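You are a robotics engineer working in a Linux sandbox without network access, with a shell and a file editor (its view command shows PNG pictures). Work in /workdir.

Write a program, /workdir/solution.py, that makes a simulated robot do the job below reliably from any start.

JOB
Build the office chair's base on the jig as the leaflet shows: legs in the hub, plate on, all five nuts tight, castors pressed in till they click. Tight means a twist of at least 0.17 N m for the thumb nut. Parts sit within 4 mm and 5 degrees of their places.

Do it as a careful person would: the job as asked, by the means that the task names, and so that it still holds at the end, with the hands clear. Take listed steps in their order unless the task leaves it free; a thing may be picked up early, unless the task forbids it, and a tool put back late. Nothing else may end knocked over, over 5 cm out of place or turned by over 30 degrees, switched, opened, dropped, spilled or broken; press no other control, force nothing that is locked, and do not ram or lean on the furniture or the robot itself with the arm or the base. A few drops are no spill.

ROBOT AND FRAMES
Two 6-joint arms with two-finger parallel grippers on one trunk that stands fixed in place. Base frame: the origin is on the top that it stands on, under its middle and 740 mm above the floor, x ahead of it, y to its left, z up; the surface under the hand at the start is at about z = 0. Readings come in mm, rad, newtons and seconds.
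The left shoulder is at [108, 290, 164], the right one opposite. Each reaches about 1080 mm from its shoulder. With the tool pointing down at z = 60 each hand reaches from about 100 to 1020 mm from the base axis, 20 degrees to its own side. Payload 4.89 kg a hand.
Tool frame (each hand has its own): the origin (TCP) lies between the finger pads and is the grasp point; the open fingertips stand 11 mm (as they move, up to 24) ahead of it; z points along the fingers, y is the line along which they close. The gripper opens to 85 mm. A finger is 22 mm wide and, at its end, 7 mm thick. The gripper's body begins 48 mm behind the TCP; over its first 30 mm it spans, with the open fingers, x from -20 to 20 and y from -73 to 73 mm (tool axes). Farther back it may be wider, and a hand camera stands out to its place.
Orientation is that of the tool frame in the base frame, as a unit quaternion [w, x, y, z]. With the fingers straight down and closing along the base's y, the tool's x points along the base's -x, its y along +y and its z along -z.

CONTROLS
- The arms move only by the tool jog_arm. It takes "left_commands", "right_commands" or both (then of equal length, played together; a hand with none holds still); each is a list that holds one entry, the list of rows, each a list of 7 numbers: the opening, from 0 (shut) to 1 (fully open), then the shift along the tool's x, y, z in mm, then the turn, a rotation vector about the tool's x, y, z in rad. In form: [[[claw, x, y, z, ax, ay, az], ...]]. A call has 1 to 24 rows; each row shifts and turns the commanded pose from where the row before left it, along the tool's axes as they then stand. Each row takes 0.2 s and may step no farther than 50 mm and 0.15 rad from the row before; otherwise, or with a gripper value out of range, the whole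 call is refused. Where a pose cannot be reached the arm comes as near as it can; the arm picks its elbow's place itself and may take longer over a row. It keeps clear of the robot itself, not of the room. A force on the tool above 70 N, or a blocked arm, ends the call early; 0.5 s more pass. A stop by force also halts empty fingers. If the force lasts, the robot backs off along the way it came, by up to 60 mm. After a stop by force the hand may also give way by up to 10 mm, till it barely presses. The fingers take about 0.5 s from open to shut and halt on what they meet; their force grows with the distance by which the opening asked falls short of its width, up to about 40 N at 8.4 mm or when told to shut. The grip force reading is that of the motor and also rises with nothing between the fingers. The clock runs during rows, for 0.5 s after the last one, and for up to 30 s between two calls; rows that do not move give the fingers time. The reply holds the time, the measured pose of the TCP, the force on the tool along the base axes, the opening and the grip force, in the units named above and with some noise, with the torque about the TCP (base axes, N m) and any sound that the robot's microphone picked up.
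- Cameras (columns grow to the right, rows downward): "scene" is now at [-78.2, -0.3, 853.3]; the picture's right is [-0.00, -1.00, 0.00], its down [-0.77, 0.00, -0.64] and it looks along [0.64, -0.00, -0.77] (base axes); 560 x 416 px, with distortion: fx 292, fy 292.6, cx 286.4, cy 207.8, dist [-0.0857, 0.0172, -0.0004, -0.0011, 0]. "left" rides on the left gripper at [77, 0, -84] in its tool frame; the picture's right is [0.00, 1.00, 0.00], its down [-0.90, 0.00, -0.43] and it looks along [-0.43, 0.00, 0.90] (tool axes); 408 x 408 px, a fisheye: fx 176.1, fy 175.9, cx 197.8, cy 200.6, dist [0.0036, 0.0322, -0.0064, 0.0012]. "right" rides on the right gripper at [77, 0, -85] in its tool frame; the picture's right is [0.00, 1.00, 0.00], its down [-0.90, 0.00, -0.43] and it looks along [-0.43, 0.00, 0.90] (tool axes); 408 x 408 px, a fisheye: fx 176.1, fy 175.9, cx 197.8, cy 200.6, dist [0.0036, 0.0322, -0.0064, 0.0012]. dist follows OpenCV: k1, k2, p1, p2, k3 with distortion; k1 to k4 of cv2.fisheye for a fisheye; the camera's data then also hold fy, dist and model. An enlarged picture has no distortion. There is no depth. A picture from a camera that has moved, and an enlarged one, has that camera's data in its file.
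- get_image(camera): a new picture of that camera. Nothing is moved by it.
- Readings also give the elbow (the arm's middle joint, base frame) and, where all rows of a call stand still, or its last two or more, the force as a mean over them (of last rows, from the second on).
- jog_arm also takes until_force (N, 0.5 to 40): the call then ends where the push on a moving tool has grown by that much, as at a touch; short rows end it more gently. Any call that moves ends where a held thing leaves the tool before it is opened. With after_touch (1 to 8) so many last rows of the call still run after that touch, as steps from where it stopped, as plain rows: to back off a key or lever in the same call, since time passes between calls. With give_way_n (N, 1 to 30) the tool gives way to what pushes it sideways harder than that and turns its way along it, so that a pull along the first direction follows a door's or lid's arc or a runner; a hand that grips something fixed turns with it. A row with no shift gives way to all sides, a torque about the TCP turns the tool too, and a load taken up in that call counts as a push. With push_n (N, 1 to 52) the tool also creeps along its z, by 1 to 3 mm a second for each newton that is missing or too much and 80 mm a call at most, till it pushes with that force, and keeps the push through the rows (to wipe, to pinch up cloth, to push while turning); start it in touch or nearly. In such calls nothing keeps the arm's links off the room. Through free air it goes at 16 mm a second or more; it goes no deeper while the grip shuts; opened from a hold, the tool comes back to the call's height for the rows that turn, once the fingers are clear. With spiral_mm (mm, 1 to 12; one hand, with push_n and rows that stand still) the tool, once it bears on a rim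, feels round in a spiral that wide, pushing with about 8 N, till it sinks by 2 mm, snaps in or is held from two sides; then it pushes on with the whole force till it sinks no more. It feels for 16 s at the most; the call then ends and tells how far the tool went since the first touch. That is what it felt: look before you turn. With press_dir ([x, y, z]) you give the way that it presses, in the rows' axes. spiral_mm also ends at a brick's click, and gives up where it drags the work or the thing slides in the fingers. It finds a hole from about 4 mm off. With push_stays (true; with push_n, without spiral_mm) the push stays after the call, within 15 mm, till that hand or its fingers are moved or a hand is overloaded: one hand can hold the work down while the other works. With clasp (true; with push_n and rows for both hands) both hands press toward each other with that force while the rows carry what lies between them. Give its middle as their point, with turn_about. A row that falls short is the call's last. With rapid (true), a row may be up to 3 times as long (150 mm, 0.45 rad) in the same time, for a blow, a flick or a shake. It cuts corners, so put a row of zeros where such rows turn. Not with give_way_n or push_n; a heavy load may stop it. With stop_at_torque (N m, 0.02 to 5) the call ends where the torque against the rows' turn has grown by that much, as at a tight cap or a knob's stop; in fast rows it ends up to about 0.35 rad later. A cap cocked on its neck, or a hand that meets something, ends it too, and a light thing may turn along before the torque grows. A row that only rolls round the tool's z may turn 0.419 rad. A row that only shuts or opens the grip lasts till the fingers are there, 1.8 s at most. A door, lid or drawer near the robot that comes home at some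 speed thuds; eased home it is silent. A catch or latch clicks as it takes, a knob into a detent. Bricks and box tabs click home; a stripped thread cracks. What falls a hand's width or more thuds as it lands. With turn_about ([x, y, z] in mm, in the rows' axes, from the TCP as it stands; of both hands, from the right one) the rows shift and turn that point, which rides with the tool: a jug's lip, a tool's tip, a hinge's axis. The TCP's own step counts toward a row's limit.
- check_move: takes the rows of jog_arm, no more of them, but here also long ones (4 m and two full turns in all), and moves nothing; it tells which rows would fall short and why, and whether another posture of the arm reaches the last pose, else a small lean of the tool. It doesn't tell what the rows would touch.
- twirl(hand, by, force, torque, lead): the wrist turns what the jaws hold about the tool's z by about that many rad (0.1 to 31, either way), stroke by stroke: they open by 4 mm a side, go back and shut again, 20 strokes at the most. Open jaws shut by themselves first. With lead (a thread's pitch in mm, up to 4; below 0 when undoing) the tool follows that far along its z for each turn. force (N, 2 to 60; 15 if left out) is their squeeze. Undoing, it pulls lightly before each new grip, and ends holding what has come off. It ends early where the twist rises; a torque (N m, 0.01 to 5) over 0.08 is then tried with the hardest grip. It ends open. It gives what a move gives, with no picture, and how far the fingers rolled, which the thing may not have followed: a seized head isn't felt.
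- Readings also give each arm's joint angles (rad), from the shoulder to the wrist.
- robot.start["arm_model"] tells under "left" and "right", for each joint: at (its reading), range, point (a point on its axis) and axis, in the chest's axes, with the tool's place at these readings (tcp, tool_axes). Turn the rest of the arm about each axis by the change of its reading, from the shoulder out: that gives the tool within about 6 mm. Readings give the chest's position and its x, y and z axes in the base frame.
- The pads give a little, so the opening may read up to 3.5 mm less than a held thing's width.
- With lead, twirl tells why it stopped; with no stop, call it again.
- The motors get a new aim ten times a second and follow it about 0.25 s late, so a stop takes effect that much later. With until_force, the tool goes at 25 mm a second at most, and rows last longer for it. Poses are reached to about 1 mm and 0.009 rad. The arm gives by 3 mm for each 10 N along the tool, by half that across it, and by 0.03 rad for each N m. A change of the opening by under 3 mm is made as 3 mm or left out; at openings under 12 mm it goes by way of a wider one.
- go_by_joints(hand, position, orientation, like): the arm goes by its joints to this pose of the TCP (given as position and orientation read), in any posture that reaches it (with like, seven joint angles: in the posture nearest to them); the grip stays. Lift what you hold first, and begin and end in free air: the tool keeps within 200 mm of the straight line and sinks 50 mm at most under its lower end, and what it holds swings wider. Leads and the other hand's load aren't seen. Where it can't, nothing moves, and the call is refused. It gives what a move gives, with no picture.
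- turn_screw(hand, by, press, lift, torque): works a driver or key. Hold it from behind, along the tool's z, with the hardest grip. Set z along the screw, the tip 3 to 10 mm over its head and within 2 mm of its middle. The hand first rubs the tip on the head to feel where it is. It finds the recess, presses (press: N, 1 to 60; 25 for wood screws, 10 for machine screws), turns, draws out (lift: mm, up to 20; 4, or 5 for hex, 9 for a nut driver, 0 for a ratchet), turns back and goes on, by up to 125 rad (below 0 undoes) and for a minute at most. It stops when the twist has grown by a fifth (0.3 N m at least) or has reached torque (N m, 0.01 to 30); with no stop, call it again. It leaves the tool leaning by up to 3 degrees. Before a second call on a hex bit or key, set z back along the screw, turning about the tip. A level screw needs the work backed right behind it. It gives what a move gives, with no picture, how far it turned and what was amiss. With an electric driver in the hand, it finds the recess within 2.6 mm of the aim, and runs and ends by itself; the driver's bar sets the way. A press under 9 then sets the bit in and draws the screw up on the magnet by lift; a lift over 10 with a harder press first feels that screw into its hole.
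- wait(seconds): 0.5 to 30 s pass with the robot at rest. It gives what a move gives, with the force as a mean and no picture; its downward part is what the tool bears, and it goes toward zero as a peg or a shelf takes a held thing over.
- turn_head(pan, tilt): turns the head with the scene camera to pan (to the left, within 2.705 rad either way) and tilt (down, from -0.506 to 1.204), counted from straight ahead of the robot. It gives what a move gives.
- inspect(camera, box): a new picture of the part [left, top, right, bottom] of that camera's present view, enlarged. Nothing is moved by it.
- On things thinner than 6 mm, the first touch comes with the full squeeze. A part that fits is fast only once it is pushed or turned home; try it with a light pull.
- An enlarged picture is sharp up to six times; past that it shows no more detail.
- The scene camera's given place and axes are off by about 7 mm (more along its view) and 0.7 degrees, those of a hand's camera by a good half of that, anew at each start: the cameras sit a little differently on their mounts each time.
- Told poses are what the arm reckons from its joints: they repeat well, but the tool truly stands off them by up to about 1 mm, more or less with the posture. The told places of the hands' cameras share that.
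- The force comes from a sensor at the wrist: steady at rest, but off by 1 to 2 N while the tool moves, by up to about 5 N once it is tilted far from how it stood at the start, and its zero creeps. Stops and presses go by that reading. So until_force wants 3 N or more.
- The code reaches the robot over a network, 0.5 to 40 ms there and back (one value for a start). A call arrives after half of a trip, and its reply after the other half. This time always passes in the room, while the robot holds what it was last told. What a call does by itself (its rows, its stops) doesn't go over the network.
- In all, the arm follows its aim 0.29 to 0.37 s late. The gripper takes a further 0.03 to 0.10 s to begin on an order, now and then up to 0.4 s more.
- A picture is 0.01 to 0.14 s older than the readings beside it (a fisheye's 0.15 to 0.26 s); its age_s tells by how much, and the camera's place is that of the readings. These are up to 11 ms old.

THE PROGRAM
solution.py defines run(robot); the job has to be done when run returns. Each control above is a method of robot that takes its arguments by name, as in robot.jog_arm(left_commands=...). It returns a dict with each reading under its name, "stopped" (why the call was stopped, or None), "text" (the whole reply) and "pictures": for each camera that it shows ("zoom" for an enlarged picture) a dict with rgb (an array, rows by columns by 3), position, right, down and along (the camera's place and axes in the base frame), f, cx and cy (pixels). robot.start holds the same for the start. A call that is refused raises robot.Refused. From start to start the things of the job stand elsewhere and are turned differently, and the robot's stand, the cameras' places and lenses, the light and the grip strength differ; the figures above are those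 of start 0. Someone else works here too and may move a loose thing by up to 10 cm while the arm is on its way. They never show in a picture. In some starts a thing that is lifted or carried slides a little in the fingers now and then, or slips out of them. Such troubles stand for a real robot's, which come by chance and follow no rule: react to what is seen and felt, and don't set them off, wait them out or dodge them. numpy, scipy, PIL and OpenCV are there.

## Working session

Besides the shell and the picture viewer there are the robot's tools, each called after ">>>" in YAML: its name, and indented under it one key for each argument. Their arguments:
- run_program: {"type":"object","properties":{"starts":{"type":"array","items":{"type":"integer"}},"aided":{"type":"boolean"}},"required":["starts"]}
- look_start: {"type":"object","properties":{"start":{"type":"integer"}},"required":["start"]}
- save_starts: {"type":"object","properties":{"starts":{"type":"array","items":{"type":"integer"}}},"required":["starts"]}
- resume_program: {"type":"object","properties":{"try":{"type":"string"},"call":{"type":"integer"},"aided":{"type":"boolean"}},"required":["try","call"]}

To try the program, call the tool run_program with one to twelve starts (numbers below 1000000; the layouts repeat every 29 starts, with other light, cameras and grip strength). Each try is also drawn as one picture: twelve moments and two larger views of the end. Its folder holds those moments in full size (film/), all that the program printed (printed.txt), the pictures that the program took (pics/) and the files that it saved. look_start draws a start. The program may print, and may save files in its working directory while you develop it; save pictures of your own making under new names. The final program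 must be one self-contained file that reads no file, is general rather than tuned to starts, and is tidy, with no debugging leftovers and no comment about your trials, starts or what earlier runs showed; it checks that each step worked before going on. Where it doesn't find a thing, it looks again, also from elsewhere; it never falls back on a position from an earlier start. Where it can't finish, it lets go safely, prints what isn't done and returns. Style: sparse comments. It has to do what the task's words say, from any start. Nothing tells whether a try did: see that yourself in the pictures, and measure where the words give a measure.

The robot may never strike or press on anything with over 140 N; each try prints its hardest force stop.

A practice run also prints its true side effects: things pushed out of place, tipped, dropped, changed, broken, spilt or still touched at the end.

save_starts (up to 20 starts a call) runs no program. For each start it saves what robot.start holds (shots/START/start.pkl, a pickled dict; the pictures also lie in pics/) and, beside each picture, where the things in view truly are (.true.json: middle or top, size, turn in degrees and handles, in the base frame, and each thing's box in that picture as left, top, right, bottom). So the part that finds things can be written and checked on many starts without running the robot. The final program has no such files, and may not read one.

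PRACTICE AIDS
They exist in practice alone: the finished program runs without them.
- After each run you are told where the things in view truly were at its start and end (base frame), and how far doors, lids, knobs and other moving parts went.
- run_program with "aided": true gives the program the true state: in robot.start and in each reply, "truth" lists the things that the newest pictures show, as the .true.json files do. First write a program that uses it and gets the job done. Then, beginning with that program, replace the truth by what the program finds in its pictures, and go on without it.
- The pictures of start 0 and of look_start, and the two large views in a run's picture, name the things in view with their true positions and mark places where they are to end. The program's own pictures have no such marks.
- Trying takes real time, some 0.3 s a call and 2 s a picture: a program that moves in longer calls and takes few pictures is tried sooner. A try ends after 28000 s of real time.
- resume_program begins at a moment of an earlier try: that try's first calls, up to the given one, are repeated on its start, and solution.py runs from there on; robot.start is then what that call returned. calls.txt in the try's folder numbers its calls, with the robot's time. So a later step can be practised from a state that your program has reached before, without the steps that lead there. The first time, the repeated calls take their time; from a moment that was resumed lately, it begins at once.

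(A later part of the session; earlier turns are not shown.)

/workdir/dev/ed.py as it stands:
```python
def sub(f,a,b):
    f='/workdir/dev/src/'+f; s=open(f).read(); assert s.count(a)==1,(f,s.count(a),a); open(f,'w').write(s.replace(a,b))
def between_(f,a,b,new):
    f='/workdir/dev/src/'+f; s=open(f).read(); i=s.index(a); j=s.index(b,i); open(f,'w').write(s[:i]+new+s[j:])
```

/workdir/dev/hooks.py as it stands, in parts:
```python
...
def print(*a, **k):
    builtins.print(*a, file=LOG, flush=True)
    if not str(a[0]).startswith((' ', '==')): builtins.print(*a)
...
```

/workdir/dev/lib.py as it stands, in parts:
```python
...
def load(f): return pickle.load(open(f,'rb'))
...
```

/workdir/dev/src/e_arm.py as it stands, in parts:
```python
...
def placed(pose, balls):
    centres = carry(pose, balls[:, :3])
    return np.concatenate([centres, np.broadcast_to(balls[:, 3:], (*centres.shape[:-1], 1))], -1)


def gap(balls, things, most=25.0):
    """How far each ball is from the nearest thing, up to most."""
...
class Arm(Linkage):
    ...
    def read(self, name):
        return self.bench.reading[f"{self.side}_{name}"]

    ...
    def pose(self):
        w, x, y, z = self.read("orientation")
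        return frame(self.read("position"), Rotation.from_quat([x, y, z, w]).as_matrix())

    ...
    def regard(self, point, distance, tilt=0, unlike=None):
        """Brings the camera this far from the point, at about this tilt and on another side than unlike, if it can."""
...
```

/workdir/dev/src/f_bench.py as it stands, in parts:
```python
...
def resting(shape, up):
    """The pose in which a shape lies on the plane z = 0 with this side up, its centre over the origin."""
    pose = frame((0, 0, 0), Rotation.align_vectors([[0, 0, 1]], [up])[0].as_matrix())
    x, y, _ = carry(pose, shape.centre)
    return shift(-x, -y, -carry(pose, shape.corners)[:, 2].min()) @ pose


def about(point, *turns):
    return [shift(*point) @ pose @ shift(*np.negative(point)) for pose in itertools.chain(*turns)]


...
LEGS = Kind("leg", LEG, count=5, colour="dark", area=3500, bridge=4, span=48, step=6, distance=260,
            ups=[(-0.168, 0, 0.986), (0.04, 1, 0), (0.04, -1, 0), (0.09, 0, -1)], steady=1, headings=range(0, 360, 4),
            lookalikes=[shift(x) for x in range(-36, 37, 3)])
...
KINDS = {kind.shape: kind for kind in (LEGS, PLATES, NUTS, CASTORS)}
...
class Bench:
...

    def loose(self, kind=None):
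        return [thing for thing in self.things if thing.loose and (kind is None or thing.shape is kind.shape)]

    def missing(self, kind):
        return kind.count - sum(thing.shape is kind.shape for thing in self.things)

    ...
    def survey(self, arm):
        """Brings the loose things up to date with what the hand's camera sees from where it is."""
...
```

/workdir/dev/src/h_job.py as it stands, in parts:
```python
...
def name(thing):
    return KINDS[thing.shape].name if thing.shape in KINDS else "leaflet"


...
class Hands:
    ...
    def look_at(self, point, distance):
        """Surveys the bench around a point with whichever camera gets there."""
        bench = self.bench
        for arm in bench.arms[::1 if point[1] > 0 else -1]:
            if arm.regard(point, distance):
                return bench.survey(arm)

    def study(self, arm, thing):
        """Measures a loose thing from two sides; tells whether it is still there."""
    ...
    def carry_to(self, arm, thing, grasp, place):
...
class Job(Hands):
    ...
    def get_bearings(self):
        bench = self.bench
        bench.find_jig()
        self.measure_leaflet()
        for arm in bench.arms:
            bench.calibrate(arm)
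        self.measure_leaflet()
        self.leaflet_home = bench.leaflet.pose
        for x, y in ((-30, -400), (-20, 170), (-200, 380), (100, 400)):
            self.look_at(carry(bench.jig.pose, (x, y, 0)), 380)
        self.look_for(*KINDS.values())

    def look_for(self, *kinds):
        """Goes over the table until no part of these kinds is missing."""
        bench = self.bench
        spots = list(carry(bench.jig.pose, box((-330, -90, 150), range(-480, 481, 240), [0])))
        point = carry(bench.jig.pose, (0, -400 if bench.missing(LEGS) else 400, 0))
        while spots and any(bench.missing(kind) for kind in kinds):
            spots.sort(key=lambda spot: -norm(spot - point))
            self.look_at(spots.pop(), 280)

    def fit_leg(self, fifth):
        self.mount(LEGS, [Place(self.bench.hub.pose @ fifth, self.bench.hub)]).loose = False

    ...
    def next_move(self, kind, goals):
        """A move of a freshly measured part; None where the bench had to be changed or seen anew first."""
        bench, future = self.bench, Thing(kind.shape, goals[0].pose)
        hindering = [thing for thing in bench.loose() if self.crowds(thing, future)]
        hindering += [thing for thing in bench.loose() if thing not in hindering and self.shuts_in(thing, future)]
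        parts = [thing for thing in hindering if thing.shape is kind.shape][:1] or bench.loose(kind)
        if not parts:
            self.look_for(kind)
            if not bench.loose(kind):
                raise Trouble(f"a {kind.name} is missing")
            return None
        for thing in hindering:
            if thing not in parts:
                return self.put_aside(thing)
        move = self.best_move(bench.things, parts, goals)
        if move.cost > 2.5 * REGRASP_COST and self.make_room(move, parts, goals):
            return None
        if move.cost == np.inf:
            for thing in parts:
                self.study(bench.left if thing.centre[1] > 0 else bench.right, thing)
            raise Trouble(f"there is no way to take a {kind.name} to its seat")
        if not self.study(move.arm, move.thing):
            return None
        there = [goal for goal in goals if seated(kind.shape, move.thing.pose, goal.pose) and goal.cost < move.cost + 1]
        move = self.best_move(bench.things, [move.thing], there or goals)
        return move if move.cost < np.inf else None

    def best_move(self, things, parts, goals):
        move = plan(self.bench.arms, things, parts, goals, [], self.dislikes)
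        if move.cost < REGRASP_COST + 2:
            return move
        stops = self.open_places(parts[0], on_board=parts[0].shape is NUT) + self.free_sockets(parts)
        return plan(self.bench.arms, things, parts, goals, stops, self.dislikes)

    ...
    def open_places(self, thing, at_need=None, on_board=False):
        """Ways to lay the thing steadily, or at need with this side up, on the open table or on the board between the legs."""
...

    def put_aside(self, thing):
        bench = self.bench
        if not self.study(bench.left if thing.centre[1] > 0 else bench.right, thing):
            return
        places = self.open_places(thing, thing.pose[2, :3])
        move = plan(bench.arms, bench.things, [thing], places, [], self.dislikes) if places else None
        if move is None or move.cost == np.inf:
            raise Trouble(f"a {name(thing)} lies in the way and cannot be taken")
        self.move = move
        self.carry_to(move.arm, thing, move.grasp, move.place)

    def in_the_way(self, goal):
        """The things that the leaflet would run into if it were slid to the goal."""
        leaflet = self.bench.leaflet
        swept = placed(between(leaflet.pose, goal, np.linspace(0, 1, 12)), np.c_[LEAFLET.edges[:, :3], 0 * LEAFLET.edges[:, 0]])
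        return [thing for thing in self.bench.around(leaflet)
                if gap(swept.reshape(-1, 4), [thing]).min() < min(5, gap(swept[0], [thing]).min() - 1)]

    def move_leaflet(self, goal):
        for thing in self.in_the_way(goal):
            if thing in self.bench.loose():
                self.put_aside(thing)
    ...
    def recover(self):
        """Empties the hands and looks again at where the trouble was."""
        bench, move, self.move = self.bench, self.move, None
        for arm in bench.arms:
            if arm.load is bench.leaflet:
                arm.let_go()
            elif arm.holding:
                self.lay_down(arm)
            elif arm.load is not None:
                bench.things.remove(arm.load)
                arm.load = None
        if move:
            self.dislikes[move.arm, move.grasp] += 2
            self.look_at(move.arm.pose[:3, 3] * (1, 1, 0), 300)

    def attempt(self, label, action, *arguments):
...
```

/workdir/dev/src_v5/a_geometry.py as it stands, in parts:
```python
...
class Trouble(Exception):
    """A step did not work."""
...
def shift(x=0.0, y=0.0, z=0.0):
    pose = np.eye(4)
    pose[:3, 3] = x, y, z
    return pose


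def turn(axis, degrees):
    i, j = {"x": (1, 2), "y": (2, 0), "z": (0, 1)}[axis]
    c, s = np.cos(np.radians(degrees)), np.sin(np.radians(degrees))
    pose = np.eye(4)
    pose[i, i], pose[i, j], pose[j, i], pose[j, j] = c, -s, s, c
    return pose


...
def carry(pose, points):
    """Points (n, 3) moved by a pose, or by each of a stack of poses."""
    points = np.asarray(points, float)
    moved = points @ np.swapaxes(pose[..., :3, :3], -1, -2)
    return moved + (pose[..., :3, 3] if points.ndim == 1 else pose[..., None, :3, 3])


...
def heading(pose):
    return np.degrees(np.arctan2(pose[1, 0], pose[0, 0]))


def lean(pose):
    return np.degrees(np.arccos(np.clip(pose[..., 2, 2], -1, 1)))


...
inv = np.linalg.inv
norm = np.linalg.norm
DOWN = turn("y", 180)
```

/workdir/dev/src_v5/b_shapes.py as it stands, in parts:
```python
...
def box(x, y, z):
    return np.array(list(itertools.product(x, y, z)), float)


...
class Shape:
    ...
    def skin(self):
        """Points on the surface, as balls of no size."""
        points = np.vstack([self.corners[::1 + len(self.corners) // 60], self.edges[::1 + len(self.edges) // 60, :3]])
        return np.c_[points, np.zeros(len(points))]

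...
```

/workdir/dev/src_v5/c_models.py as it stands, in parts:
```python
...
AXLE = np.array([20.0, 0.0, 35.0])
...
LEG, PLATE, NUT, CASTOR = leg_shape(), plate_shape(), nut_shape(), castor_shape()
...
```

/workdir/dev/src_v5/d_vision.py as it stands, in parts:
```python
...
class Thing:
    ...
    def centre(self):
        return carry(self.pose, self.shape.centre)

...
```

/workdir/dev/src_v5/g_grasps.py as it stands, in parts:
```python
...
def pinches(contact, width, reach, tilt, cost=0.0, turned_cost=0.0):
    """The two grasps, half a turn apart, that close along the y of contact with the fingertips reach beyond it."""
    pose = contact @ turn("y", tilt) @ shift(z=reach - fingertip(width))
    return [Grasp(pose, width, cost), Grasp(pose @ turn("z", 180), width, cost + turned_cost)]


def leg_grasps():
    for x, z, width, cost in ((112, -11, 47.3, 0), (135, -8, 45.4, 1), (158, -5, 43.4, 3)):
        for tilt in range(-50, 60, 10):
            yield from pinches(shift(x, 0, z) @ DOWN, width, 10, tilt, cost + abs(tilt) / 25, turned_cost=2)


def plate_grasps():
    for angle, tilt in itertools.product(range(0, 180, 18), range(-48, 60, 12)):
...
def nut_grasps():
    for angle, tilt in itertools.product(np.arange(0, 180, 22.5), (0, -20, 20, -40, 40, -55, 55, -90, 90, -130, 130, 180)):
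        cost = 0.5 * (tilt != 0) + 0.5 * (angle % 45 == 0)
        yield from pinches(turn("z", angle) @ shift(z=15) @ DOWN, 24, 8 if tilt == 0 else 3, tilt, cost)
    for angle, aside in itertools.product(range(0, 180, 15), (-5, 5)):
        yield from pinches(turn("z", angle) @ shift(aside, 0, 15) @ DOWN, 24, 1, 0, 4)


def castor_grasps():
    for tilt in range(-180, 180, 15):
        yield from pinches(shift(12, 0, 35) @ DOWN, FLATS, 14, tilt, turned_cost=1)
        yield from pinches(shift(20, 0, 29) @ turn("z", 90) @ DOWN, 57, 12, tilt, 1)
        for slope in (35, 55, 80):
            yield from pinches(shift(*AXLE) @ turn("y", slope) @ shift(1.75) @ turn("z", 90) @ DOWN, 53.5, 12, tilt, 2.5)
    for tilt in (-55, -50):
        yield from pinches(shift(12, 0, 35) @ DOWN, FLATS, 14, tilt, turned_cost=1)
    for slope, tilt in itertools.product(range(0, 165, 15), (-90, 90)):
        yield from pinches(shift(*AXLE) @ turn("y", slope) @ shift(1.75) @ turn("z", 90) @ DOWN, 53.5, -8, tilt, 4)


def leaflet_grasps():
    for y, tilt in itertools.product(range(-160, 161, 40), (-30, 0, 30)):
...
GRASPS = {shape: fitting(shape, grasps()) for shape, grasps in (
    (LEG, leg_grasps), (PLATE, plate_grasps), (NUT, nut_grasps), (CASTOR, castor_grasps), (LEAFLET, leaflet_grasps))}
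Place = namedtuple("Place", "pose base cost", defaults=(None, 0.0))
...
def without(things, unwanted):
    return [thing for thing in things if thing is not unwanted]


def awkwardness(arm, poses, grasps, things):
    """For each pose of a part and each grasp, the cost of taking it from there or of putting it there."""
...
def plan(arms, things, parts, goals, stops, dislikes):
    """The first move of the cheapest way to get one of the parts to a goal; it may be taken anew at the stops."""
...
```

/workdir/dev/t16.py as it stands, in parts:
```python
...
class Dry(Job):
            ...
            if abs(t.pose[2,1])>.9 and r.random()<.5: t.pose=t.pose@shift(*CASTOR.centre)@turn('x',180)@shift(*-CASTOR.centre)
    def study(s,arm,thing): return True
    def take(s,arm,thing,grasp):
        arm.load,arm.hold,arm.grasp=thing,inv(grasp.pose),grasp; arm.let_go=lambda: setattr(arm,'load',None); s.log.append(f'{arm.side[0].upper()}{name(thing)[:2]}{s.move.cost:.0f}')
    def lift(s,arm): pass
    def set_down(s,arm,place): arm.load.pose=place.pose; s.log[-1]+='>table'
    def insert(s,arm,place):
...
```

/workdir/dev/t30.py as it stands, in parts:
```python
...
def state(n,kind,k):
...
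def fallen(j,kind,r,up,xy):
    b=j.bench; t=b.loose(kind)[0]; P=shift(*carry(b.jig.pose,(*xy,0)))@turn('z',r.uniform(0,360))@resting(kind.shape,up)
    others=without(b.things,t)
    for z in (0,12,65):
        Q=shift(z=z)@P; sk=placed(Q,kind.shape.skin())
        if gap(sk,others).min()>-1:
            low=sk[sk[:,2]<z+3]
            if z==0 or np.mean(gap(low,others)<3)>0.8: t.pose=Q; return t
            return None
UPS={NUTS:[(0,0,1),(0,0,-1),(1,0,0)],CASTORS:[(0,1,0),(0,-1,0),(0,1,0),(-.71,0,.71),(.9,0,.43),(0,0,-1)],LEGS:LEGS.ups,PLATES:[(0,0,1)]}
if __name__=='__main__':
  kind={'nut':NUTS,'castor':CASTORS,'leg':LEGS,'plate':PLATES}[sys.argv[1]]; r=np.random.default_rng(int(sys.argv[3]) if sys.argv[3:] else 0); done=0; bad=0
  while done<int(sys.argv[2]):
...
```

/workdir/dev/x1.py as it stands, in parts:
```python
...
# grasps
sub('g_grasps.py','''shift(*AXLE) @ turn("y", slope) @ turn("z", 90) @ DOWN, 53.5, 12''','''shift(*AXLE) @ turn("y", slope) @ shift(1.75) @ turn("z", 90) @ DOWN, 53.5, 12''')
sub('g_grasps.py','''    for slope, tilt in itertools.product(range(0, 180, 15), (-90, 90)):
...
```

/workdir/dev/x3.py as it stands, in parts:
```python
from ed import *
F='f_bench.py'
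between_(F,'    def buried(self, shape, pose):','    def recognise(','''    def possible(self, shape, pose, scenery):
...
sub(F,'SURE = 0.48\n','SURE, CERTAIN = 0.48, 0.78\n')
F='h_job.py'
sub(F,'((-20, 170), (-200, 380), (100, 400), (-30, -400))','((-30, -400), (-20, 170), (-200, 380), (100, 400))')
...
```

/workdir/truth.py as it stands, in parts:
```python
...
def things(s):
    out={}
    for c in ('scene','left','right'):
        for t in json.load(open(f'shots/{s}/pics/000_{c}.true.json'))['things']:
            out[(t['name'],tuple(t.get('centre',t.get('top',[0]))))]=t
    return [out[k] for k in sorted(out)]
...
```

```bash
cd /workdir/dev; cat > x4.py <<'E'
from ed import *
G='g_grasps.py'
sub(G,'''            yield from pinches(shift(x, 0, z) @ DOWN, width, 10, tilt, cost + abs(tilt) / 25, turned_cost=2)
''','''            yield from pinches(shift(x, 0, z) @ DOWN, width, 10, tilt, cost + abs(tilt) / 25, turned_cost=2)
    for (roll, width, reach), tilt in itertools.product(((90, 28, 16), (-90, 28, 16), (180, 46.3, 6)), (-30, 0, 30)):
        yield from pinches(shift(124, 0, -10) @ turn("x", roll) @ DOWN, width, reach, tilt, 4)
''')
sub(G,'''-55, 55, -90, 90, -130, 130, 180)):''','''-55, 55, -90, 90, 180)):''')
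sub(G,'''    for angle, aside in itertools.product(range(0, 180, 15), (-5, 5)):
''','''    for angle, tilt in itertools.product(np.arange(0, 180, 22.5), (-125, 125)):
        yield from pinches(turn("z", angle) @ shift(z=6.6) @ DOWN, 24, 5.5, tilt, 1)
    for angle, aside in itertools.product(range(0, 180, 15), (-5, 5)):
''')
sub(G,'''53.5, -8, tilt, 4)
''','''53.5, -8, tilt, 4)
    for slope, side, tilt in itertools.product((-60, -45, -30, 90), (-1, 1), (0, 30, 55, 125, 150, 180)):
        yield from pinches(shift(*AXLE) @ turn("y", slope) @ shift(0, 21 * side) @ turn("z", 90) @ DOWN, 53.5, 4, side * tilt, 6)
''')
H='h_job.py'
between_(H,'    def put_aside(self, thing):','    def in_the_way(','''    def put_aside(self, thing):
        if self.study(self.bench.nearer_arm(thing.centre), thing):
            self.put_down(thing, self.open_places(thing, thing.pose[2, :3]))

    def roll_over(self, leg):
        """Tilts a leg that lies on its side or back over the open table, and lets it settle the next way up."""
        arm = self.bench.nearer_arm(leg.centre)
        if self.study(arm, leg) and lean(leg.pose) > 45:
            ups = [carry(turn("x", angle), leg.pose[2, :3]) for angle in (-72, 72)]
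            self.put_down(leg, [Place(shift(z=z) @ place.pose, cost=place.cost + z / 5) for up in ups if up[2] > leg.pose[2, 2]
                                for place in self.open_places(leg, up) for z in (0, 15, 30)])
            self.study(arm, leg)

    def put_down(self, thing, places):
        move = plan(self.bench.arms, self.bench.things, [thing], places, [], self.dislikes) if places else None
        if move is None or move.cost == np.inf:
            raise Trouble(f"a {name(thing)} has to be moved but cannot be taken")
        self.move = move
        self.carry_to(move.arm, thing, move.grasp, move.place)

''')
sub(H,'''        move = self.best_move(bench.things, parts, goals)
        if move.cost > 2.5''','''        if kind is LEGS and all(lean(part.pose) > 45 for part in parts):
            return self.roll_over(parts[0])
        move = self.best_move(bench.things, parts, goals)
        if move.cost > 2.5''')
sub(H,'self.study(bench.left if thing.centre[1] > 0 else bench.right, thing)\n            raise','self.study(bench.nearer_arm(thing.centre), thing)\n            raise')
sub(H,'''        bench = self.bench
        for arm in bench.arms[::1 if point[1] > 0 else -1]:
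            if arm.regard(point, distance):
                return bench.survey(arm)
''','''        nearer = self.bench.nearer_arm(point)
        for arm in (nearer, nearer.other):
            if arm.regard(point, distance):
                return self.bench.survey(arm)
''')
sub('f_bench.py','''    def loose(self, kind=None):''','''    def nearer_arm(self, point):
        return self.left if point[1] > 0 else self.right

    def loose(self, kind=None):''')
between_(H,'    def look_for(self, *kinds):','    def fit_leg(','''    def look_for(self, kinds, point):
        """Goes over the table, outward from a point, until no part of these kinds is missing."""
        bench = self.bench
        spots = sorted(carry(bench.jig.pose, box((-330, -90, 150), range(-480, 481, 240), [0])), key=lambda spot: norm(spot - point))
        while spots and any(bench.missing(kind) for kind in kinds):
            self.look_at(spots.pop(0), 280)

''')
sub(H,'self.look_for(*KINDS.values())','self.look_for(KINDS.values(), carry(bench.jig.pose, (0, -400 if bench.missing(LEGS) else 400, 0)))')
sub(H,'self.look_for(kind)\n','self.look_for([kind], goals[0].pose[:3, 3])\n')
sub(H,'''            self.look_at(move.arm.pose[:3, 3] * (1, 1, 0), 300)
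''','''            point = move.arm.pose[:3, 3] * (1, 1, 0)
            self.look_at(point, 300)
            self.look_for([kind for kind in KINDS.values() if kind.shape is move.thing.shape], point)
''')
E
python3 x4.py; sed -i 's/(0,1,0),(-.71,0,.71),(.9,0,.43),(0,0,-1)\]/(-.71,0,.71),(-.71,0,.71),(1,0,.05)]/' t30.py
python3 - <<'E'
s=open('t16.py').read()
s=s.replace("    def study(s,arm,thing): return True\n","""    def study(s,arm,thing):
        if thing.shape is LEG:
            up=max(LEGS.ups,key=lambda u:np.dot(u,thing.pose[2,:3])); thing.pose=shift(*thing.centre[:2])@turn('z',heading(thing.pose))@resting(LEG,up) if np.dot(up,thing.pose[2,:3])<.98 and lean(thing.pose)>15 else thing.pose
        return True
""")
open('t16.py','w').write(s)
E
(timeout 400 python3 t30.py nut 60 > /tmp/mc_nut.txt 2>&1 &) ; timeout 200 python3 t30.py leg 30 > /tmp/mc_leg.txt 2>&1;timeout 300 python3 t30.py castor 80 > /tmp/mc_castor.txt 2>&1; grep -c ^ok /tmp/mc_*.txt; grep -hv ^ok /tmp/mc_nut.txt /tmp/mc_castor.txt | cut -c1-170; cut -c1-150 /tmp/mc_leg.txt | head -32
```

```text
/tmp/mc_castor.txt:78
/tmp/mc_leg.txt:11
/tmp/mc_nut.txt:12
{'leg': 73, 'clamp plate': 180, 'thumb nut': 240, 'castor': 366, 'leaflet': 54}
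BAD 14 4 [ 228. -548.] z19 (-0.71, 0, 0.71) yaw -64  castor 5: there is no way to take a castor to its seat 2s
BAD 7 4 [114. 260.] z24 (0, 1, 0) yaw -127  castor 5: there is no way to take a castor to its seat 0s
2 of 80
{'leg': 73, 'clamp plate': 180, 'thumb nut': 240, 'castor': 366, 'leaflet': 54}
BAD 15 3 [-276. -492.] z26 (0.04, -1, 0) yaw -65  leg 4: a leg has to be moved but cannot be taken 0s
BAD 4 3 [  52. -135.] z35 (0.09, 0, -1) yaw 16 Rle21>table leg 4: a leg has to be moved but cannot be taken 0s
ok  14 3 [-198.  -68.] z38 (0.04, -1, 0) yaw -163 Rle18>table Rle2  0s
BAD 1 1 [-284. -438.] z26 (0.04, 1, 0) yaw -121  leg 2: a leg has to be moved but cannot be taken 0s
BAD 14 4 [  77. -156.] z38 (0.04, 1, 0) yaw 138  leg 5: a leg has to be moved but cannot be taken 0s
BAD 5 4 [  61. -458.] z26 (0.04, 1, 0) yaw -63  leg 5: a leg has to be moved but cannot be taken 0s
ok  2 3 [ -65. -401.] z16 (-0.168, 0, 0.986) yaw 33 Rle2  0s
BAD 17 1 [ 250. -270.] z23 (0.09, 0, -1) yaw 93  leg 2: a leg has to be moved but cannot be taken 0s
BAD 9 3 [ 241. -443.] z26 (0.04, -1, 0) yaw -95  leg 4: a leg has to be moved but cannot be taken 0s
BAD 4 0 [-261. -328.] z26 (0.04, 1, 0) yaw 153  leg 1: a leg has to be moved but cannot be taken 0s
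BAD 15 4 [  26. -371.] z23 (0.09, 0, -1) yaw -93  leg 5: a leg has to be moved but cannot be taken 0s
ok  3 4 [-228. -356.] z16 (-0.168, 0, 0.986) yaw -149 Rle0  1s
BAD 16 4 [-294. -317.] z23 (0.09, 0, -1) yaw -152  leg 5: a leg has to be moved but cannot be taken 0s
BAD 4 0 [-266. -310.] z23 (0.09, 0, -1) yaw -25 Rle21>table leg 1: a leg has to be moved but cannot be taken 1s
BAD 13 4 [-115. -406.] z26 (0.04, -1, 0) yaw -116  leg 5: a leg has to be moved but cannot be taken 0s
ok  8 4 [ 121. -456.] z16 (-0.168, 0, 0.986) yaw 142 Rle7  0s
ok  8 1 [-257. -465.] z16 (-0.168, 0, 0.986) yaw -47 Rth3>table Rle0  1s
ok  14 4 [ 184. -309.] z16 (-0.168, 0, 0.986) yaw 117 Rle0  0s
BAD 12 1 [-169. -319.] z26 (0.04, -1, 0) yaw 153  leg 2: a leg has to be moved but cannot be taken 0s
ok  14 2 [-235. -297.] z26 (0.04, -1, 0) yaw 2 Rle18>table Rle2  0s
ok  14 2 [ 278. -325.] z26 (0.04, 1, 0) yaw 59 Rle19>table Rle0  0s
ok  2 3 [  23. -494.] z16 (-0.168, 0, 0.986) yaw -103 Rle3  0s
BAD 7 3 [  55. -463.] z23 (0.09, 0, -1) yaw -91  leg 4: a leg has to be moved but cannot be taken 0s
ok  10 0 [ 223. -329.] z26 (0.04, -1, 0) yaw 88 Lca10>table Rle19>table Rle0  1s
BAD 15 4 [ -24. -372.] z26 (0.04, 1, 0) yaw 24  leg 5: a leg has to be moved but cannot be taken 0s
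ok  11 2 [-276. -403.] z23 (0.09, 0, -1) yaw 160 Rle21>table Rle25>table Rle2  0s
BAD 1 1 [-245. -498.] z23 (0.09, 0, -1) yaw -64  leg 2: a leg has to be moved but cannot be taken 0s
BAD 9 4 [ 182. -413.] z23 (0.09, 0, -1) yaw 31  leg 5: a leg has to be moved but cannot be taken 0s
BAD 15 0 [   6. -387.] z26 (0.04, 1, 0) yaw -82 Lca5>table leg 1: a leg has to be moved but cannot be taken 1s
BAD 17 4 [ -24. -371.] z26 (0.04, 1, 0) yaw 54  leg 5: a leg has to be moved but cannot be taken 0s
19 of 30grep: /tmp/mc_nut.txt: binary file matches
```

```bash
cd /workdir/dev; pkill -f t30.py; grep -a -v ^ok /tmp/mc_nut.txt | cut -c1-150 | head; grep -ac ^ok /tmp/mc_nut.txt; cat > t31.py <<'E'
exec(open('t30.py').read().replace("\nif __name__=='__main__'","\nif False"))
for f in sorted(glob.glob('/tmp/bad_leg_*.pkl'))[:8]:
    n,k,P=load(f); j,st=state(n,LEGS,k); b=j.bench; t=b.loose(LEGS)[0]; t.pose=P
    for o in b.loose(LEGS)[1:]: b.things.remove(o)
    ups=[carry(turn('x',a),P[2,:3]) for a in (-72,72)]; ups=[u for u in ups if u[2]>P[2,2]]
    pl=j.open_places(t,ups[0]); print(n,k,P[2,:3],len(pl),{tuple(np.round(carry(inv(b.jig.pose),carry(p.pose,LEG.centre))[:2])) for p in pl})
    for a in b.arms:
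        tk=awkwardness(a,[P],GRASPS[LEG],without(b.things,t))[0]; ok=np.flatnonzero(tk<np.inf)
        if len(ok)==0: print('  ',a.side,'no take'); continue
        for z in (0,15,30,45):
            pt=awkwardness(a,[shift(z=z)@p.pose for p in pl],[GRASPS[LEG][g] for g in ok],without(b.things,t)); print('  ',a.side,len(ok),z,(pt<np.inf).sum(),end=';')
        print()
E
python3 t31.py
```

```text
{'leg': 73, 'clamp plate': 180, 'thumb nut': 240, 'castor': 366, 'leaflet': 54}
BAD 15 4 [83. 14.] z10 (0, 0, -1) yaw 113  thumb nut 5: there is no way to take a thumb nut to its seat 1s
BAD 12 4 [175. 102.] z10 (0, 0, -1) yaw -39  thumb nut 5: there is no way to take a thumb nut to its seat 0s
BAD 10 4 [226. -64.] z10 (0, 0, -1) yaw -72  thumb nut 5: there is no way to take a thumb nut to its seat 0s
BAD 14 4 [134.  21.] z24 (1, 0, 0) yaw -64  thumb nut 5: there is no way to take a thumb nut to its seat 0s
BAD 4 4 [ 65. 129.] z10 (0, 0, -1) yaw -84  thumb nut 5: there is no way to take a thumb nut to its seat 0s
BAD 7 4 [-166.  -93.] z10 (0, 0, -1) yaw 84  thumb nut 5: there is no way to take a thumb nut to its seat 1s

BAD 7 4 [263. -51.] z12 (1, 0, 0) yaw -149  thumb nut 5: there is no way to take a thumb nut to its seat 0s
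BAD 15 4 [-48.  28.] z76 (0, 0, -1) yaw 29  thumb nut 5: there is no way to take a thumb nut to its seat 52s
12
{'leg': 73, 'clamp plate': 180, 'thumb nut': 240, 'castor': 366, 'leaflet': 54}
15 3 [ 0.04 -1.    0.  ] 12 {(np.float64(26.0), np.float64(-439.0))}
   left no take
   right no take
4 0 [0.04 1.   0.  ] 24 {(np.float64(126.0), np.float64(-439.0)), (np.float64(-74.0), np.float64(-414.0))}
   left no take
   right 4 0 0;   right 4 15 0;   right 4 30 0;   right 4 45 2;
15 4 [ 0.09  0.   -1.  ] 12 {(np.float64(126.0), np.float64(-439.0))}
   left no take
   right 3 0 0;   right 3 15 0;   right 3 30 0;   right 3 45 0;
16 4 [ 0.09  0.   -1.  ] 12 {(np.float64(26.0), np.float64(-439.0))}
   left 2 0 0;   left 2 15 0;   left 2 30 0;   left 2 45 0;
   right 4 0 0;   right 4 15 0;   right 4 30 0;   right 4 45 0;
4 0 [ 0.09  0.   -1.  ] 24 {(np.float64(126.0), np.float64(-439.0)), (np.float64(-74.0), np.float64(-414.0))}
   left no take
   right 4 0 0;   right 4 15 0;   right 4 30 4;   right 4 45 2;
13 4 [ 0.04 -1.    0.  ] 24 {(np.float64(126.0), np.float64(-439.0)), (np.float64(-74.0), np.float64(-414.0))}
   left no take
   right 4 0 0;   right 4 15 0;   right 4 30 0;   right 4 45 0;
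12 1 [ 0.04 -1.    0.  ] 24 {(np.float64(126.0), np.float64(-439.0)), (np.float64(-74.0), np.float64(-414.0))}
   left no take
   right 2 0 0;   right 2 15 0;   right 2 30 0;   right 2 45 1;
4 3 [ 0.09  0.   -1.  ] 24 {(np.float64(126.0), np.float64(-439.0)), (np.float64(-74.0), np.float64(-414.0))}
   left 2 0 0;   left 2 15 0;   left 2 30 0;   left 2 45 0;
   right 2 0 0;   right 2 15 0;   right 2 30 2;   right 2 45 1;
```

```bash
cd /workdir/dev; python3 - <<'E'
from ed import *
between_('h_job.py','    def roll_over(self, leg):','    def put_down(','''    def roll_over(self, leg):
        """Tilts a leg that lies on its side or back, and lets it settle the next way up."""
        arm = self.bench.nearer_arm(leg.centre)
        if self.study(arm, leg) and lean(leg.pose) > 45:
            angle = 68 if lean(leg.pose) > 135 else 52
            rolls = [roll for roll in about(LEG.centre, [turn("x", angle), turn("x", -angle)]) if lean(leg.pose @ roll) < lean(leg.pose)]
            spots = [Place(leg.pose), *(place for place in self.open_places(leg, leg.pose[2, :3]) if lean(place.pose) > 45)]
            self.put_down(leg, [Place(shift(z=z) @ spot.pose @ roll, cost=z / 5) for spot in spots for roll in rolls for z in (12, 24, 36, 48)])
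            self.study(arm, leg)

''')
s=open('t30.py').read()
s=s.replace('''    for z in (0,12,65):
        Q=shift(z=z)@P; sk=placed(Q,kind.shape.skin())
        if gap(sk,others).min()>-1:
            low=sk[sk[:,2]<z+3]
            if z==0 or np.mean(gap(low,others)<3)>0.8: t.pose=Q; return t
            return None
''','''    for z in (65,12,0):
        Q=shift(z=z)@P; sk=placed(Q,kind.shape.skin()); low=sk[sk[:,2]<z+3]
        if np.mean(gap(low,others)<3)>(0.8 if z!=12 else 0.1):
            if gap(sk,others).min()>-1 and gap(placed(shift(z=2)@Q,kind.shape.skin()),others).min()>-1: t.pose=Q; return t
            return None
''')
open('t30.py','w').write(s)
E
rm /tmp/bad_*; (timeout 400 python3 t30.py nut 50 1 > /tmp/mc_nut.txt 2>&1 &) ; timeout 200 python3 t30.py leg 40 > /tmp/mc_leg.txt 2>&1; grep -ac ^ok /tmp/mc_*.txt; grep -a -v ^ok /tmp/mc_leg.txt | cut -c1-150;  sleep 200; cut -c1-150 /tmp/mc_nut.txt
```

```text
/tmp/mc_castor.txt:78
/tmp/mc_leg.txt:31
/tmp/mc_nut.txt:0
{'leg': 73, 'clamp plate': 180, 'thumb nut': 240, 'castor': 366, 'leaflet': 54}
BAD 15 3 [-276. -492.] z26 (0.04, -1, 0) yaw -65  leg 4: a leg has to be moved but cannot be taken 0s
BAD 14 4 [  77. -156.] z38 (0.04, 1, 0) yaw 138  leg 5: a leg has to be moved but cannot be taken 0s
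BAD 17 1 [ 250. -270.] z23 (0.09, 0, -1) yaw 93  leg 2: a leg has to be moved but cannot be taken 0s
BAD 15 4 [  26. -371.] z23 (0.09, 0, -1) yaw -93  leg 5: a leg has to be moved but cannot be taken 0s
BAD 1 1 [-245. -498.] z23 (0.09, 0, -1) yaw -64  leg 2: a leg has to be moved but cannot be taken 0s
BAD 9 4 [ 182. -413.] z23 (0.09, 0, -1) yaw 31  leg 5: a leg has to be moved but cannot be taken 0s
BAD 15 2 [ 243. -306.] z26 (0.04, -1, 0) yaw 62  leg 3: a leg has to be moved but cannot be taken 0s
BAD 6 2 [  17. -194.] z38 (0.04, 1, 0) yaw -142  leg 3: a leg has to be moved but cannot be taken 0s
BAD 15 1 [ 272. -286.] z26 (0.04, 1, 0) yaw -59  leg 2: a leg has to be moved but cannot be taken 0s
9 of 40
{'leg': 73, 'clamp plate': 180, 'thumb nut': 240, 'castor': 366, 'leaflet': 54}
ok  8 4 [-216.  538.] z10 (0, 0, -1) yaw -68 Lth27>table Lth18>table Lth4  25s
BAD 15 4 [-96. -21.] z24 (1, 0, 0) yaw 109  thumb nut 5: there is no way to take a thumb nut to its seat 0s
ok  2 4 [ -38. -102.] z22 (0, 0, -1) yaw -86 LEAF0,120[l2] Lth33>table Lth18>table Rth4  46s
ok  0 4 [168. 131.] z24 (1, 0, 0) yaw -14 LEAF0,-80[l2] Lth11>table Lth4  24s
BAD 1 4 [-55.  28.] z77 (1, 0, 0) yaw -11  thumb nut 5: there is no way to take a thumb nut to its seat 0s
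ok  7 4 [-145.  -49.] z22 (0, 0, -1) yaw 41 Rth37>table Lth20>table Rth4  17s
ok  8 4 [  44. -288.] z10 (0, 0, -1) yaw 122 Rth28>table Rth18>table Rth4  20s
ok  10 4 [  5. -66.] z76 (0, 0, -1) yaw 115 Rth18>table Rth4  9s
ok  8 4 [200. 452.] z10 (0, 0, 1) yaw 170 Lth0  1s
ok  17 4 [31. 99.] z76 (0, 0, 1) yaw -13 Lth0  1s
ok  16 4 [ -39. -105.] z22 (0, 0, 1) yaw -148 Rth2  0s
ok  16 4 [233. 392.] z10 (0, 0, 1) yaw -41 Lth0  1s
ok  1 4 [  25. -212.] z22 (0, 0, -1) yaw 119 LEAF0,-120[r7] Lth48>table Rth33>table Rth20>table Rth4  41s
BAD 9 4 [112. -16.] z22 (0, 0, -1) yaw 112  thumb nut 5: there is no way to take a thumb nut to its seat 0s
ok  4 4 [-114. -197.] z22 (0, 0, -1) yaw -92 Rth18>table Rth4  9s
ok  13 4 [-93.  61.] z76 (0, 0, 1) yaw 164 Lth0  1s
ok  3 4 [ 121. -162.] z22 (0, 0, -1) yaw -19 Rth29>table Rth18>table Rth4  19s
```

```bash
cd /workdir/dev; grep -h "heard: .*snap" ../runs/029_*/log.txt | grep -v "push_n': [1-5][0-9]} " | cut -c1-300; echo; grep -H "pop" ../runs/029_*/log.txt | cut -c1-260; echo; grep -H "heard: snap" ../runs/029_*/log.txt | sed -E "s/.*029_(start[0-9]+).*push_n': ([0-9]+).*/\1 \2/" | sort | awk '{a[$1]=a[$1]" "$2} END{for(k in a)print k,a[k]}'; echo; grep -H "spiral" ../runs/029_*/log.txt | sed 's/..\/runs\/029_//; s/log.txt://' | cut -c1-330 | head -20
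```

```text
    #480 t=1718.5 jog_arm {'push_n': 11, 'spiral_mm': 4} p=[414.4, -273.8, 116.3] F=[0.6, -0.5, 0.5] w=57.2 g=46.7 ['the right tool went since the first touch: [1.1, 1.4, -20.7]', 'heard: snap', 'stopped in row 6 (right hand): it sank and bears again, or is held from two sides']
    #445 t=1568.7 jog_arm {'push_n': 11, 'spiral_mm': 4} p=[553.4, 122.6, 117.1] F=[0.4, 0.3, 0.8] w=57.2 g=48.5 ['the left tool went since the first touch: [-0.7, -2.5, -20.9]', 'heard: snap', 'stopped in row 6 (left hand): it sank and bears again, or is held from two sides']

../runs/029_start13/log.txt:    #492 t=1746.8 jog_arm {'until_force': 14} p=[409.3, -264.0, 130.9] F=[-0.8, 0.5, -0.3] w=48.0 g=46.2 ['heard: pop', 'stopped in row 4 (right hand): TOUCH']
../runs/029_start7/log.txt:    #458 t=1601.0 jog_arm {'until_force': 14} p=[558.3, 137.6, 127.7] F=[0.3, -1.9, -0.5] w=48.1 g=48.5 ['heard: pop', 'stopped in row 4 (left hand): TOUCH']

start16  24 24 28 32 32
start2  20 24 32 36
start3  16 20 24 32 36
start6  16 20 28 28 32
start7  11 20 20 20 32
start13  11 20 20 20 20 32
start14  16 20 28 32 36

start12/    #115 t=252.0 jog_arm {'push_n': 11, 'spiral_mm': 4} p=[749.0, 4.0, 61.2] F=[5.2, 0.6, 5.6] w=47.4 g=49.9 ['the right tool went since the first touch: [-0.7, 2.7, -1.0]']
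start13/    #171 t=375.0 jog_arm {'push_n': 11, 'spiral_mm': 4} p=[476.8, -205.4, 81.1] F=[-1.1, 1.1, -0.3] w=43.5 g=44.9 ['the right tool went since the first touch: [-3.6, -2.3, -26.2]', 'stopped in row 6 (right hand): it sank and bears again, or is held from two sides']
start13/    #448 t=1626.6 jog_arm {'push_n': 11, 'spiral_mm': 4} p=[887.3, -99.0, 116.9] F=[1.9, 0.8, 0.0] w=57.2 g=46.7 ['the left tool went since the first touch: [-1.1, -1.4, -19.6]', 'stopped in row 6 (left hand): it sank and bears again, or is held from two sides']
start13/    #480 t=1718.5 jog_arm {'push_n': 11, 'spiral_mm': 4} p=[414.4, -273.8, 116.3] F=[0.6, -0.5, 0.5] w=57.2 g=46.7 ['the right tool went since the first touch: [1.1, 1.4, -20.7]', 'heard: snap', 'stopped in row 6 (right hand): it sank and bears again, or is held from two sides']
start16/    #170 t=364.3 jog_arm {'push_n': 11, 'spiral_mm': 4} p=[575.1, -70.3, 62.4] F=[-0.7, 0.4, -0.9] w=47.2 g=39.3 ['the right tool went since the first touch: [-0.2, -0.3, -38.9]', 'stopped in row 6 (right hand): it sank and bears again, or is held from two sides']
start16/    #417 t=1525.7 jog_arm {'push_n': 11, 'spiral_mm': 4} p=[739.5, -251.6, 124.7] F=[14.7, -5.4, 8.8] w=48.1 g=39.6 ['the left tool went since the first touch: [-3.9, -1.6, 0.1]']
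start3/    #199 t=436.5 jog_arm {'push_n': 11, 'spiral_mm': 4} p=[699.1, -61.5, 62.6] F=[2.1, 0.4, -3.5] w=47.2 g=46.2 ['the right tool went since the first touch: [-0.8, -0.6, 0.1]', 'stopped in row 6 (right hand): it sank and bears again, or is held from two sides']
start3/    #440 t=1646.0 jog_arm {'push_n': 11, 'spiral_mm': 4} p=[937.9, 52.5, 117.1] F=[0.8, 1.4, 0.4] w=57.3 g=46.2 ['the left tool went since the first touch: [-0.4, -0.5, -19.9]', 'stopped in row 6 (left hand): it sank and bears again, or is held from two sides']
start6/    #527 t=1760.8 jog_arm {'push_n': 11, 'spiral_mm': 4} p=[581.0, 137.9, 121.0] F=[1.5, 1.5, 4.1] w=57.1 g=36.7 ['the left tool went since the first touch: [-0.3, 1.5, -20.4]', 'stopped in row 6 (left hand): it sank and bears again, or is held from two sides']
start7/    #117 t=244.2 jog_arm {'push_n': 11, 'spiral_mm': 4} p=[674.3, 60.7, 63.0] F=[0.4, -0.5, -1.8] w=47.3 g=47.7 ['the right tool went since the first touch: [-1.3, -0.7, -0.2]', 'stopped in row 6 (right hand): it sank and bears again, or is held from two sides']
start7/    #445 t=1568.7 jog_arm {'push_n': 11, 'spiral_mm': 4} p=[553.4, 122.6, 117.1] F=[0.4, 0.3, 0.8] w=57.2 g=48.5 ['the left tool went since the first touch: [-0.7, -2.5, -20.9]', 'heard: snap', 'stopped in row 6 (left hand): it sank and bears again, or is held from two sides']
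start7/    #509 t=1718.6 jog_arm {'push_n': 11, 'spiral_mm': 4} p=[580.4, 134.9, 119.2] F=[0.0, -2.4, 2.0] w=56.7 g=47.0 ['the left tool went since the first touch: [-0.8, 1.0, -21.0]', 'stopped in row 6 (left hand): it sank and bears again, or is held from two sides']
start7/    #574 t=1872.9 jog_arm {'push_n': 11, 'spiral_mm': 4} p=[845.9, 254.9, 119.6] F=[0.1, -0.3, 2.2] w=57.2 g=48.1 ['the left tool went since the first touch: [0.2, 0.3, -19.4]', 'stopped in row 6 (left hand): it sank and bears again, or is held from two sides']
start7/    #648 t=2064.8 jog_arm {'push_n': 11, 'spiral_mm': 4} p=[580.5, 135.6, 120.6] F=[-0.2, -1.4, 1.6] w=57.2 g=47.8 ['the left tool went since the first touch: [-0.4, 0.8, -20.7]', 'stopped in row 6 (left hand): it sank and bears again, or is held from two sides']
```

```bash
cd /workdir/dev; sed -n '/== thumb nut 3/,/thumb nut 4: there/p' ../runs/029_start15/log.txt | cut -c1-230 | head -75
```

```text
== thumb nut 3 call 292 t=864.7 real 957 missing [0, 0, 0, 0]
    study nut [295, 297] [ 0.9 -0.1 -0.2 -2.1  2.8 -2.4] 0.66 21 | est-true [-1.4 -0.3 -1.5] yaw -87.0 tilt 0
    recognise thumb nut [295, 297] -> [352.2 438.1  -0.8] ypr [-153.6    0.4    4.9] 0.77 33 | est-true [-0.3 -1.1 -1.4] yaw -87.0 tilt 0 0.8s
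  take #297 left thumb nut at [351.7 438.9   9.6] cost 0.9 w 24 g [-2.8  6.9 35.4] ypr [112.5  20.  180. ] to seat [660.8 -39.   70.3] ypr [9.1 0.  0. ]
    glance nut [300] [-0.5  0.2  0.4 -0.3  0.1  0.1] 0.66 13 | est-true [-0.8 -1.  -0.9] yaw -87.0 tilt 0
   -> width 24.4
  insert #303 
    fitted nut [307] [-0.1 -0.7  0.4 -0.6  0.6  0.4] 0.69 11 | est-true [-0.3 -0.6  0.4] yaw 76.0 tilt 5
    hover plate [307] [ 0.9 -1.1  0.  -0.   0.   0.1] 0.95 30 | est-true [ 0.3 -1.5 -0.5] yaw 90.0 tilt 0
    #309 t=902.1 jog_arm {'until_force': 3} p=[657.9, -33.8, 106.5] F=[-1.2, -0.5, 0.6] w=24.4 g=42.2 ['stopped in row 10 (left hand): TOUCH']
    #310 t=904.1 jog_arm {'push_n': 6} p=[659.7, -33.2, 106.3] F=[-3.8, -0.2, 7.1] w=24.4 g=41.6 []
   -> depth [  0.4  -2.2   1.   -0.4  -0.3 -17.7]
    glance nut [313] [-0.3 -0.4 -1.6  1.2  4.7  3. ] 0.22 -20 | est-true [  0.2 -69.5   4.2] yaw 100.0 tilt 0
    glance nut [313] [-1.4  0.7 -1.   3.5 10.2  7. ] 0.16 -33 | est-true [ -0.9 -68.4   4.8] yaw 100.0 tilt 0
    glance nut [313] [-0.7  0.2 -0.9  0.7  8.2  6.3] 0.15 -28 | est-true [ -0.2 -68.8   4.9] yaw 100.0 tilt 0
    glance nut [313] [-0.8 -0.7 -1.4  6.8  7.2  5.1] 0.21 -32 | est-true [ -0.3 -69.7   4.4] yaw 100.0 tilt 0
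thumb nut 3: the thumb nut does not lie in its seat
  look_at #313 [655.1 -16.5   0. ] 300
    study nut [321, 323] [ 1.1 -3.2 -2.7 -6.6 -0.8 -5.6] 0.20 -28 | est-true [  1.6 -72.3   3.1] yaw 100.0 tilt 0
    recognise thumb nut [321, 323] -> [663.2 -45.7  83.1] ypr [ 70.2 -79.4  65.4] 0.30 -25 | est-true [  9.7 -81.    7.9] yaw 100.0 tilt 0 1.0s
    study nut [327, 329] [ 0.4  0.5 -0.7  0.   1.8  0.5] 0.69 24 | est-true [-0.7 -1.3 -1.9] yaw -91.0 tilt 0
    recognise thumb nut [327, 329] -> [296.9 330.   -1.3] ypr [155.5  -2.7   0.5] 0.73 27 | est-true [-0.6 -1.2 -1.8] yaw -91.0 tilt 0 0.8s
  take #329 left thumb nut at [297.4 329.8   9.2] cost 1.1 w 24 g [-6.9  2.8 35.4] ypr [ 157.5   20.  -180. ] to seat [660.8 -39.   70.3] ypr [-35.9   0.    0. ]
    glance nut [332] [-0.   0.4  0.4 -0.4  0.3  0.5] 0.75 19 | est-true [-0.6 -0.7 -1.5] yaw -91.0 tilt 0
   -> width 24.4
  insert #335 
    fitted nut [339] [ 1.4 -3.  -1.8 -0.1  0.2  0.3] 0.82 12 | est-true [ 2.  -3.8 -2.4] yaw 78.0 tilt 2
    hover plate [339] [ 0.8 -1.2  0.  -0.   0.   0.2] 0.96 29 | est-true [ 0.2 -1.6 -0.5] yaw 90.0 tilt 0
    #341 t=968.4 jog_arm {'until_force': 3} p=[656.8, -30.3, 106.3] F=[-1.2, -1.4, 0.3] w=24.4 g=41.8 ['stopped in row 11 (left hand): TOUCH']
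    #342 t=970.4 jog_arm {'push_n': 6} p=[659.1, -30.5, 105.9] F=[-5.6, -2.8, 7.2] w=24.4 g=42.3 []
   -> depth [  1.6  -1.5  -1.6  -0.2  -0.1 -17.9]
    glance nut [345] [ 0.3 -0.3 -0.1 -0.2 -2.7 -2.1] 0.71 13 | est-true [ 0.6 -2.5 -1.9] yaw 55.0 tilt 0
  tighten #345 
    glance nut [347] [ 0.5 -1.   0.6  0.7 -0.4 -1.7] 0.76 11 | est-true [ 0.4 -1.  -1.3] yaw 55.0 tilt 0
    #349 t=1041.4 twirl {'hand': 'left', 'by': 31.0, 'lead': 1.0, 'torque': 0.26} p=[661.2, -38.6, 97.9] F=[0.0, -0.5, -0.7] w=35.6 g=0.1 ['fingers rolled: 17.453', 'strokes: 7']
    #350 t=1102.0 twirl {'hand': 'left', 'by': 31.0, 'lead': 1.0, 'torque': 0.26} p=[661.3, -38.6, 95.7] F=[0.2, -1.0, -0.8] w=35.6 g=0.1 ['fingers rolled: 15.708', 'strokes: 6']
    #351 t=1124.5 twirl {'hand': 'left', 'by': 15.847845396000771, 'lead': 1.0, 'torque': 0.26} p=[661.1, -38.7, 95.3] F=[0.0, -0.7, -1.2] w=35.6 g=0.1 ['fingers rolled: 1.379', 'strokes: 3', 'stopped: the twist at the wrist rose 
    tighten nut [355] [ -0.3   0.3  -4.   -0.3  -0.3 -11. ] 0.78 8 | est-true [ 0.  -0.7  0.7] yaw -135.0 tilt 0
    tighten nut [355] [-0.2  0.1 -3.1 -0.1 -0.2  1.3] 0.47 -2 | est-true [ 0.2 -0.9  1.6] yaw -135.0 tilt 0
    tighten nut [355] [-0.3  0.4 -4.1 -0.6 -0.3 -0.4] 0.92 15 | est-true [ 0.1 -0.6  0.6] yaw -135.0 tilt 0
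    tighten nut [355] [ -0.3   0.4  -1.5  -0.4  -0.8 -14.3] 0.90 13 | est-true [ 0.  -0.6  0.7] yaw -135.0 tilt 0
    tighten nut [355] [-0.3  0.3 -1.7 -0.2 -0.2 13.6] 0.92 17 | est-true [ 0.1 -0.7  0.5] yaw -135.0 tilt 0
    tighten nut [355] [-0.3  0.3 -1.7 -0.6 -0.3 -0.5] 0.92 19 | est-true [ 0.1 -0.7  0.5] yaw -135.0 tilt 0
    tighten nut [355] [ -0.4   0.3   0.8  -0.4  -0.5 -12.7] 0.84 13 | est-true [ 0.  -0.7  0.5] yaw -135.0 tilt 0
    tighten nut [355] [-0.3  0.4  0.8 -0.4 -0.3 12.2] 0.86 14 | est-true [ 0.1 -0.7  0.4] yaw -135.0 tilt 0
    tighten nut [355] [-0.3  0.2  0.6 -0.6 -0.2 -0.3] 0.94 21 | est-true [ 0.2 -0.8  0.3] yaw -135.0 tilt 0
== thumb nut 4 call 355 t=1129.1 real 1148 missing [0, 0, 1, 0]
    study nut [358, 360] [ 0.9 -0.8 -0.2 -0.4 -3.4  0.1] 0.74 29 | est-true [ 0.3 -1.8 -0.6] yaw 76.0 tilt 0
    recognise thumb nut [358, 360] -> [601.8 245.4   0. ] ypr [-171.8    2.     4.2] 0.78 35 | est-true [ 0.4 -1.9 -0.5] yaw 76.0 tilt 0 0.7s
  take #360 left thumb nut at [601.4 246.1  10.5] cost 1.8 w 24 g [-2.8 -6.9 35.4] ypr [-112.5   20.  -180. ] to seat [596.7  49.1  70.3] ypr [168.1   0.    0. ]
    glance nut [362] [-0.1  0.  -0.  -0.3 -0.8  0.7] 0.67 12 | est-true [ 0.2 -1.9 -0.5] yaw 76.0 tilt 0
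   -> width 24.8
  insert #365 
    fitted nut [367] [-0.  -1.1  0.1 -0.6 -1.2  0.8] 0.72 12 | est-true [-1.3 -2.3 -0.3] yaw 56.0 tilt 5
    hover plate [367] [ 0.3 -1.2  0.  -0.   0.   0.1] 0.56 5 | est-true [-0.2 -1.6 -0.5] yaw 90.0 tilt 0
    #369 t=1156.5 jog_arm {'until_force': 3} p=[600.8, 56.8, 106.3] F=[-0.3, -1.5, -0.1] w=24.8 g=42.0 ['stopped in row 10 (left hand): TOUCH']
    #370 t=1158.5 jog_arm {'push_n': 6} p=[603.7, 55.1, 106.3] F=[-1.4, -0.1, 6.5] w=24.8 g=41.1 []
   -> depth [ -1.1  -0.2   0.8   0.1   0.1 -17.7]
    glance nut [373] [ 0.2 -0.2 -0.  -0.6 -1.3  1.3] 0.08 -24 | est-true [-63.   20.8   5.5] yaw 100.0 tilt 0
    glance nut [373] [-1.6  5.4 -2.2  1.1 -4.   2.4] 0.15 -22 | est-true [-64.9  26.4   3.4] yaw 100.0 tilt 0
    glance nut [373] [-2.5  3.6 -0.5 -0.2  7.5 -6.4] 0.16 -20 | est-true [37.2 57.6  5. ] yaw 79.0 tilt 0
    glance nut [373] [-2.3  5.5 -2.6 -0.2 -5.5  0.7] 0.20 -22 | est-true [37.5 59.6  2.9] yaw 79.0 tilt 0
thumb nut 4: the thumb nut does not lie in its seat
  look_at #373 [615.8  65.5   0. ] 300
    recognise thumb nut [377] -> [578.3 100.8  23.2] ypr [-94.9 -88.6  47.8] 0.76 23 | est-true [ 0.1 -1.5  0.3] yaw 43.0 tilt 90 0.4s
    study nut [380, 382] [ 1.4  4.3 -7.1 -3.2  2.2 -5.4] 0.14 -38 | est-true [-61.9  25.3  -1.5] yaw 100.0 tilt 0
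    recognise thumb nut [380, 382] -> [607.5  65.9  80.5] ypr [-138.   -82.1 -130.2] 0.27 -27 | est-true [-53.1  27.5   3.6] yaw 100.0 tilt 0 1.0s
  make_room #382 cost 27.5
    study nut [385, 387] [ 0.8 -0.   0.2  1.4 -2.7 -1.3] 0.62 27 | est-true [ 0.9 -1.5  0.6] yaw 43.0 tilt 90
    recognise thumb nut [385, 387] -> [578.6 100.3  23.4] ypr [ 121.5  -88.2 -167.5] 0.67 35 | est-true [ 0.3 -2.2  0.1] yaw 43.0 tilt 90 0.7s
  make_room #387 cost inf
    study nut [390, 392] [ 0.5  0.5  1.3 -0.   0.3 -1. ] 0.67 34 | est-true [ 0.8 -1.6  1.4] yaw 43.0 tilt 90
    recognise thumb nut [390, 392] -> [578.9 100.7  23.8] ypr [-144.   -78.1   97.8] 0.72 43 | est-true [ 0.7 -1.7  0.5] yaw 43.0 tilt 90 0.7s
thumb nut 4: there is no way to take a thumb nut to its seat
```

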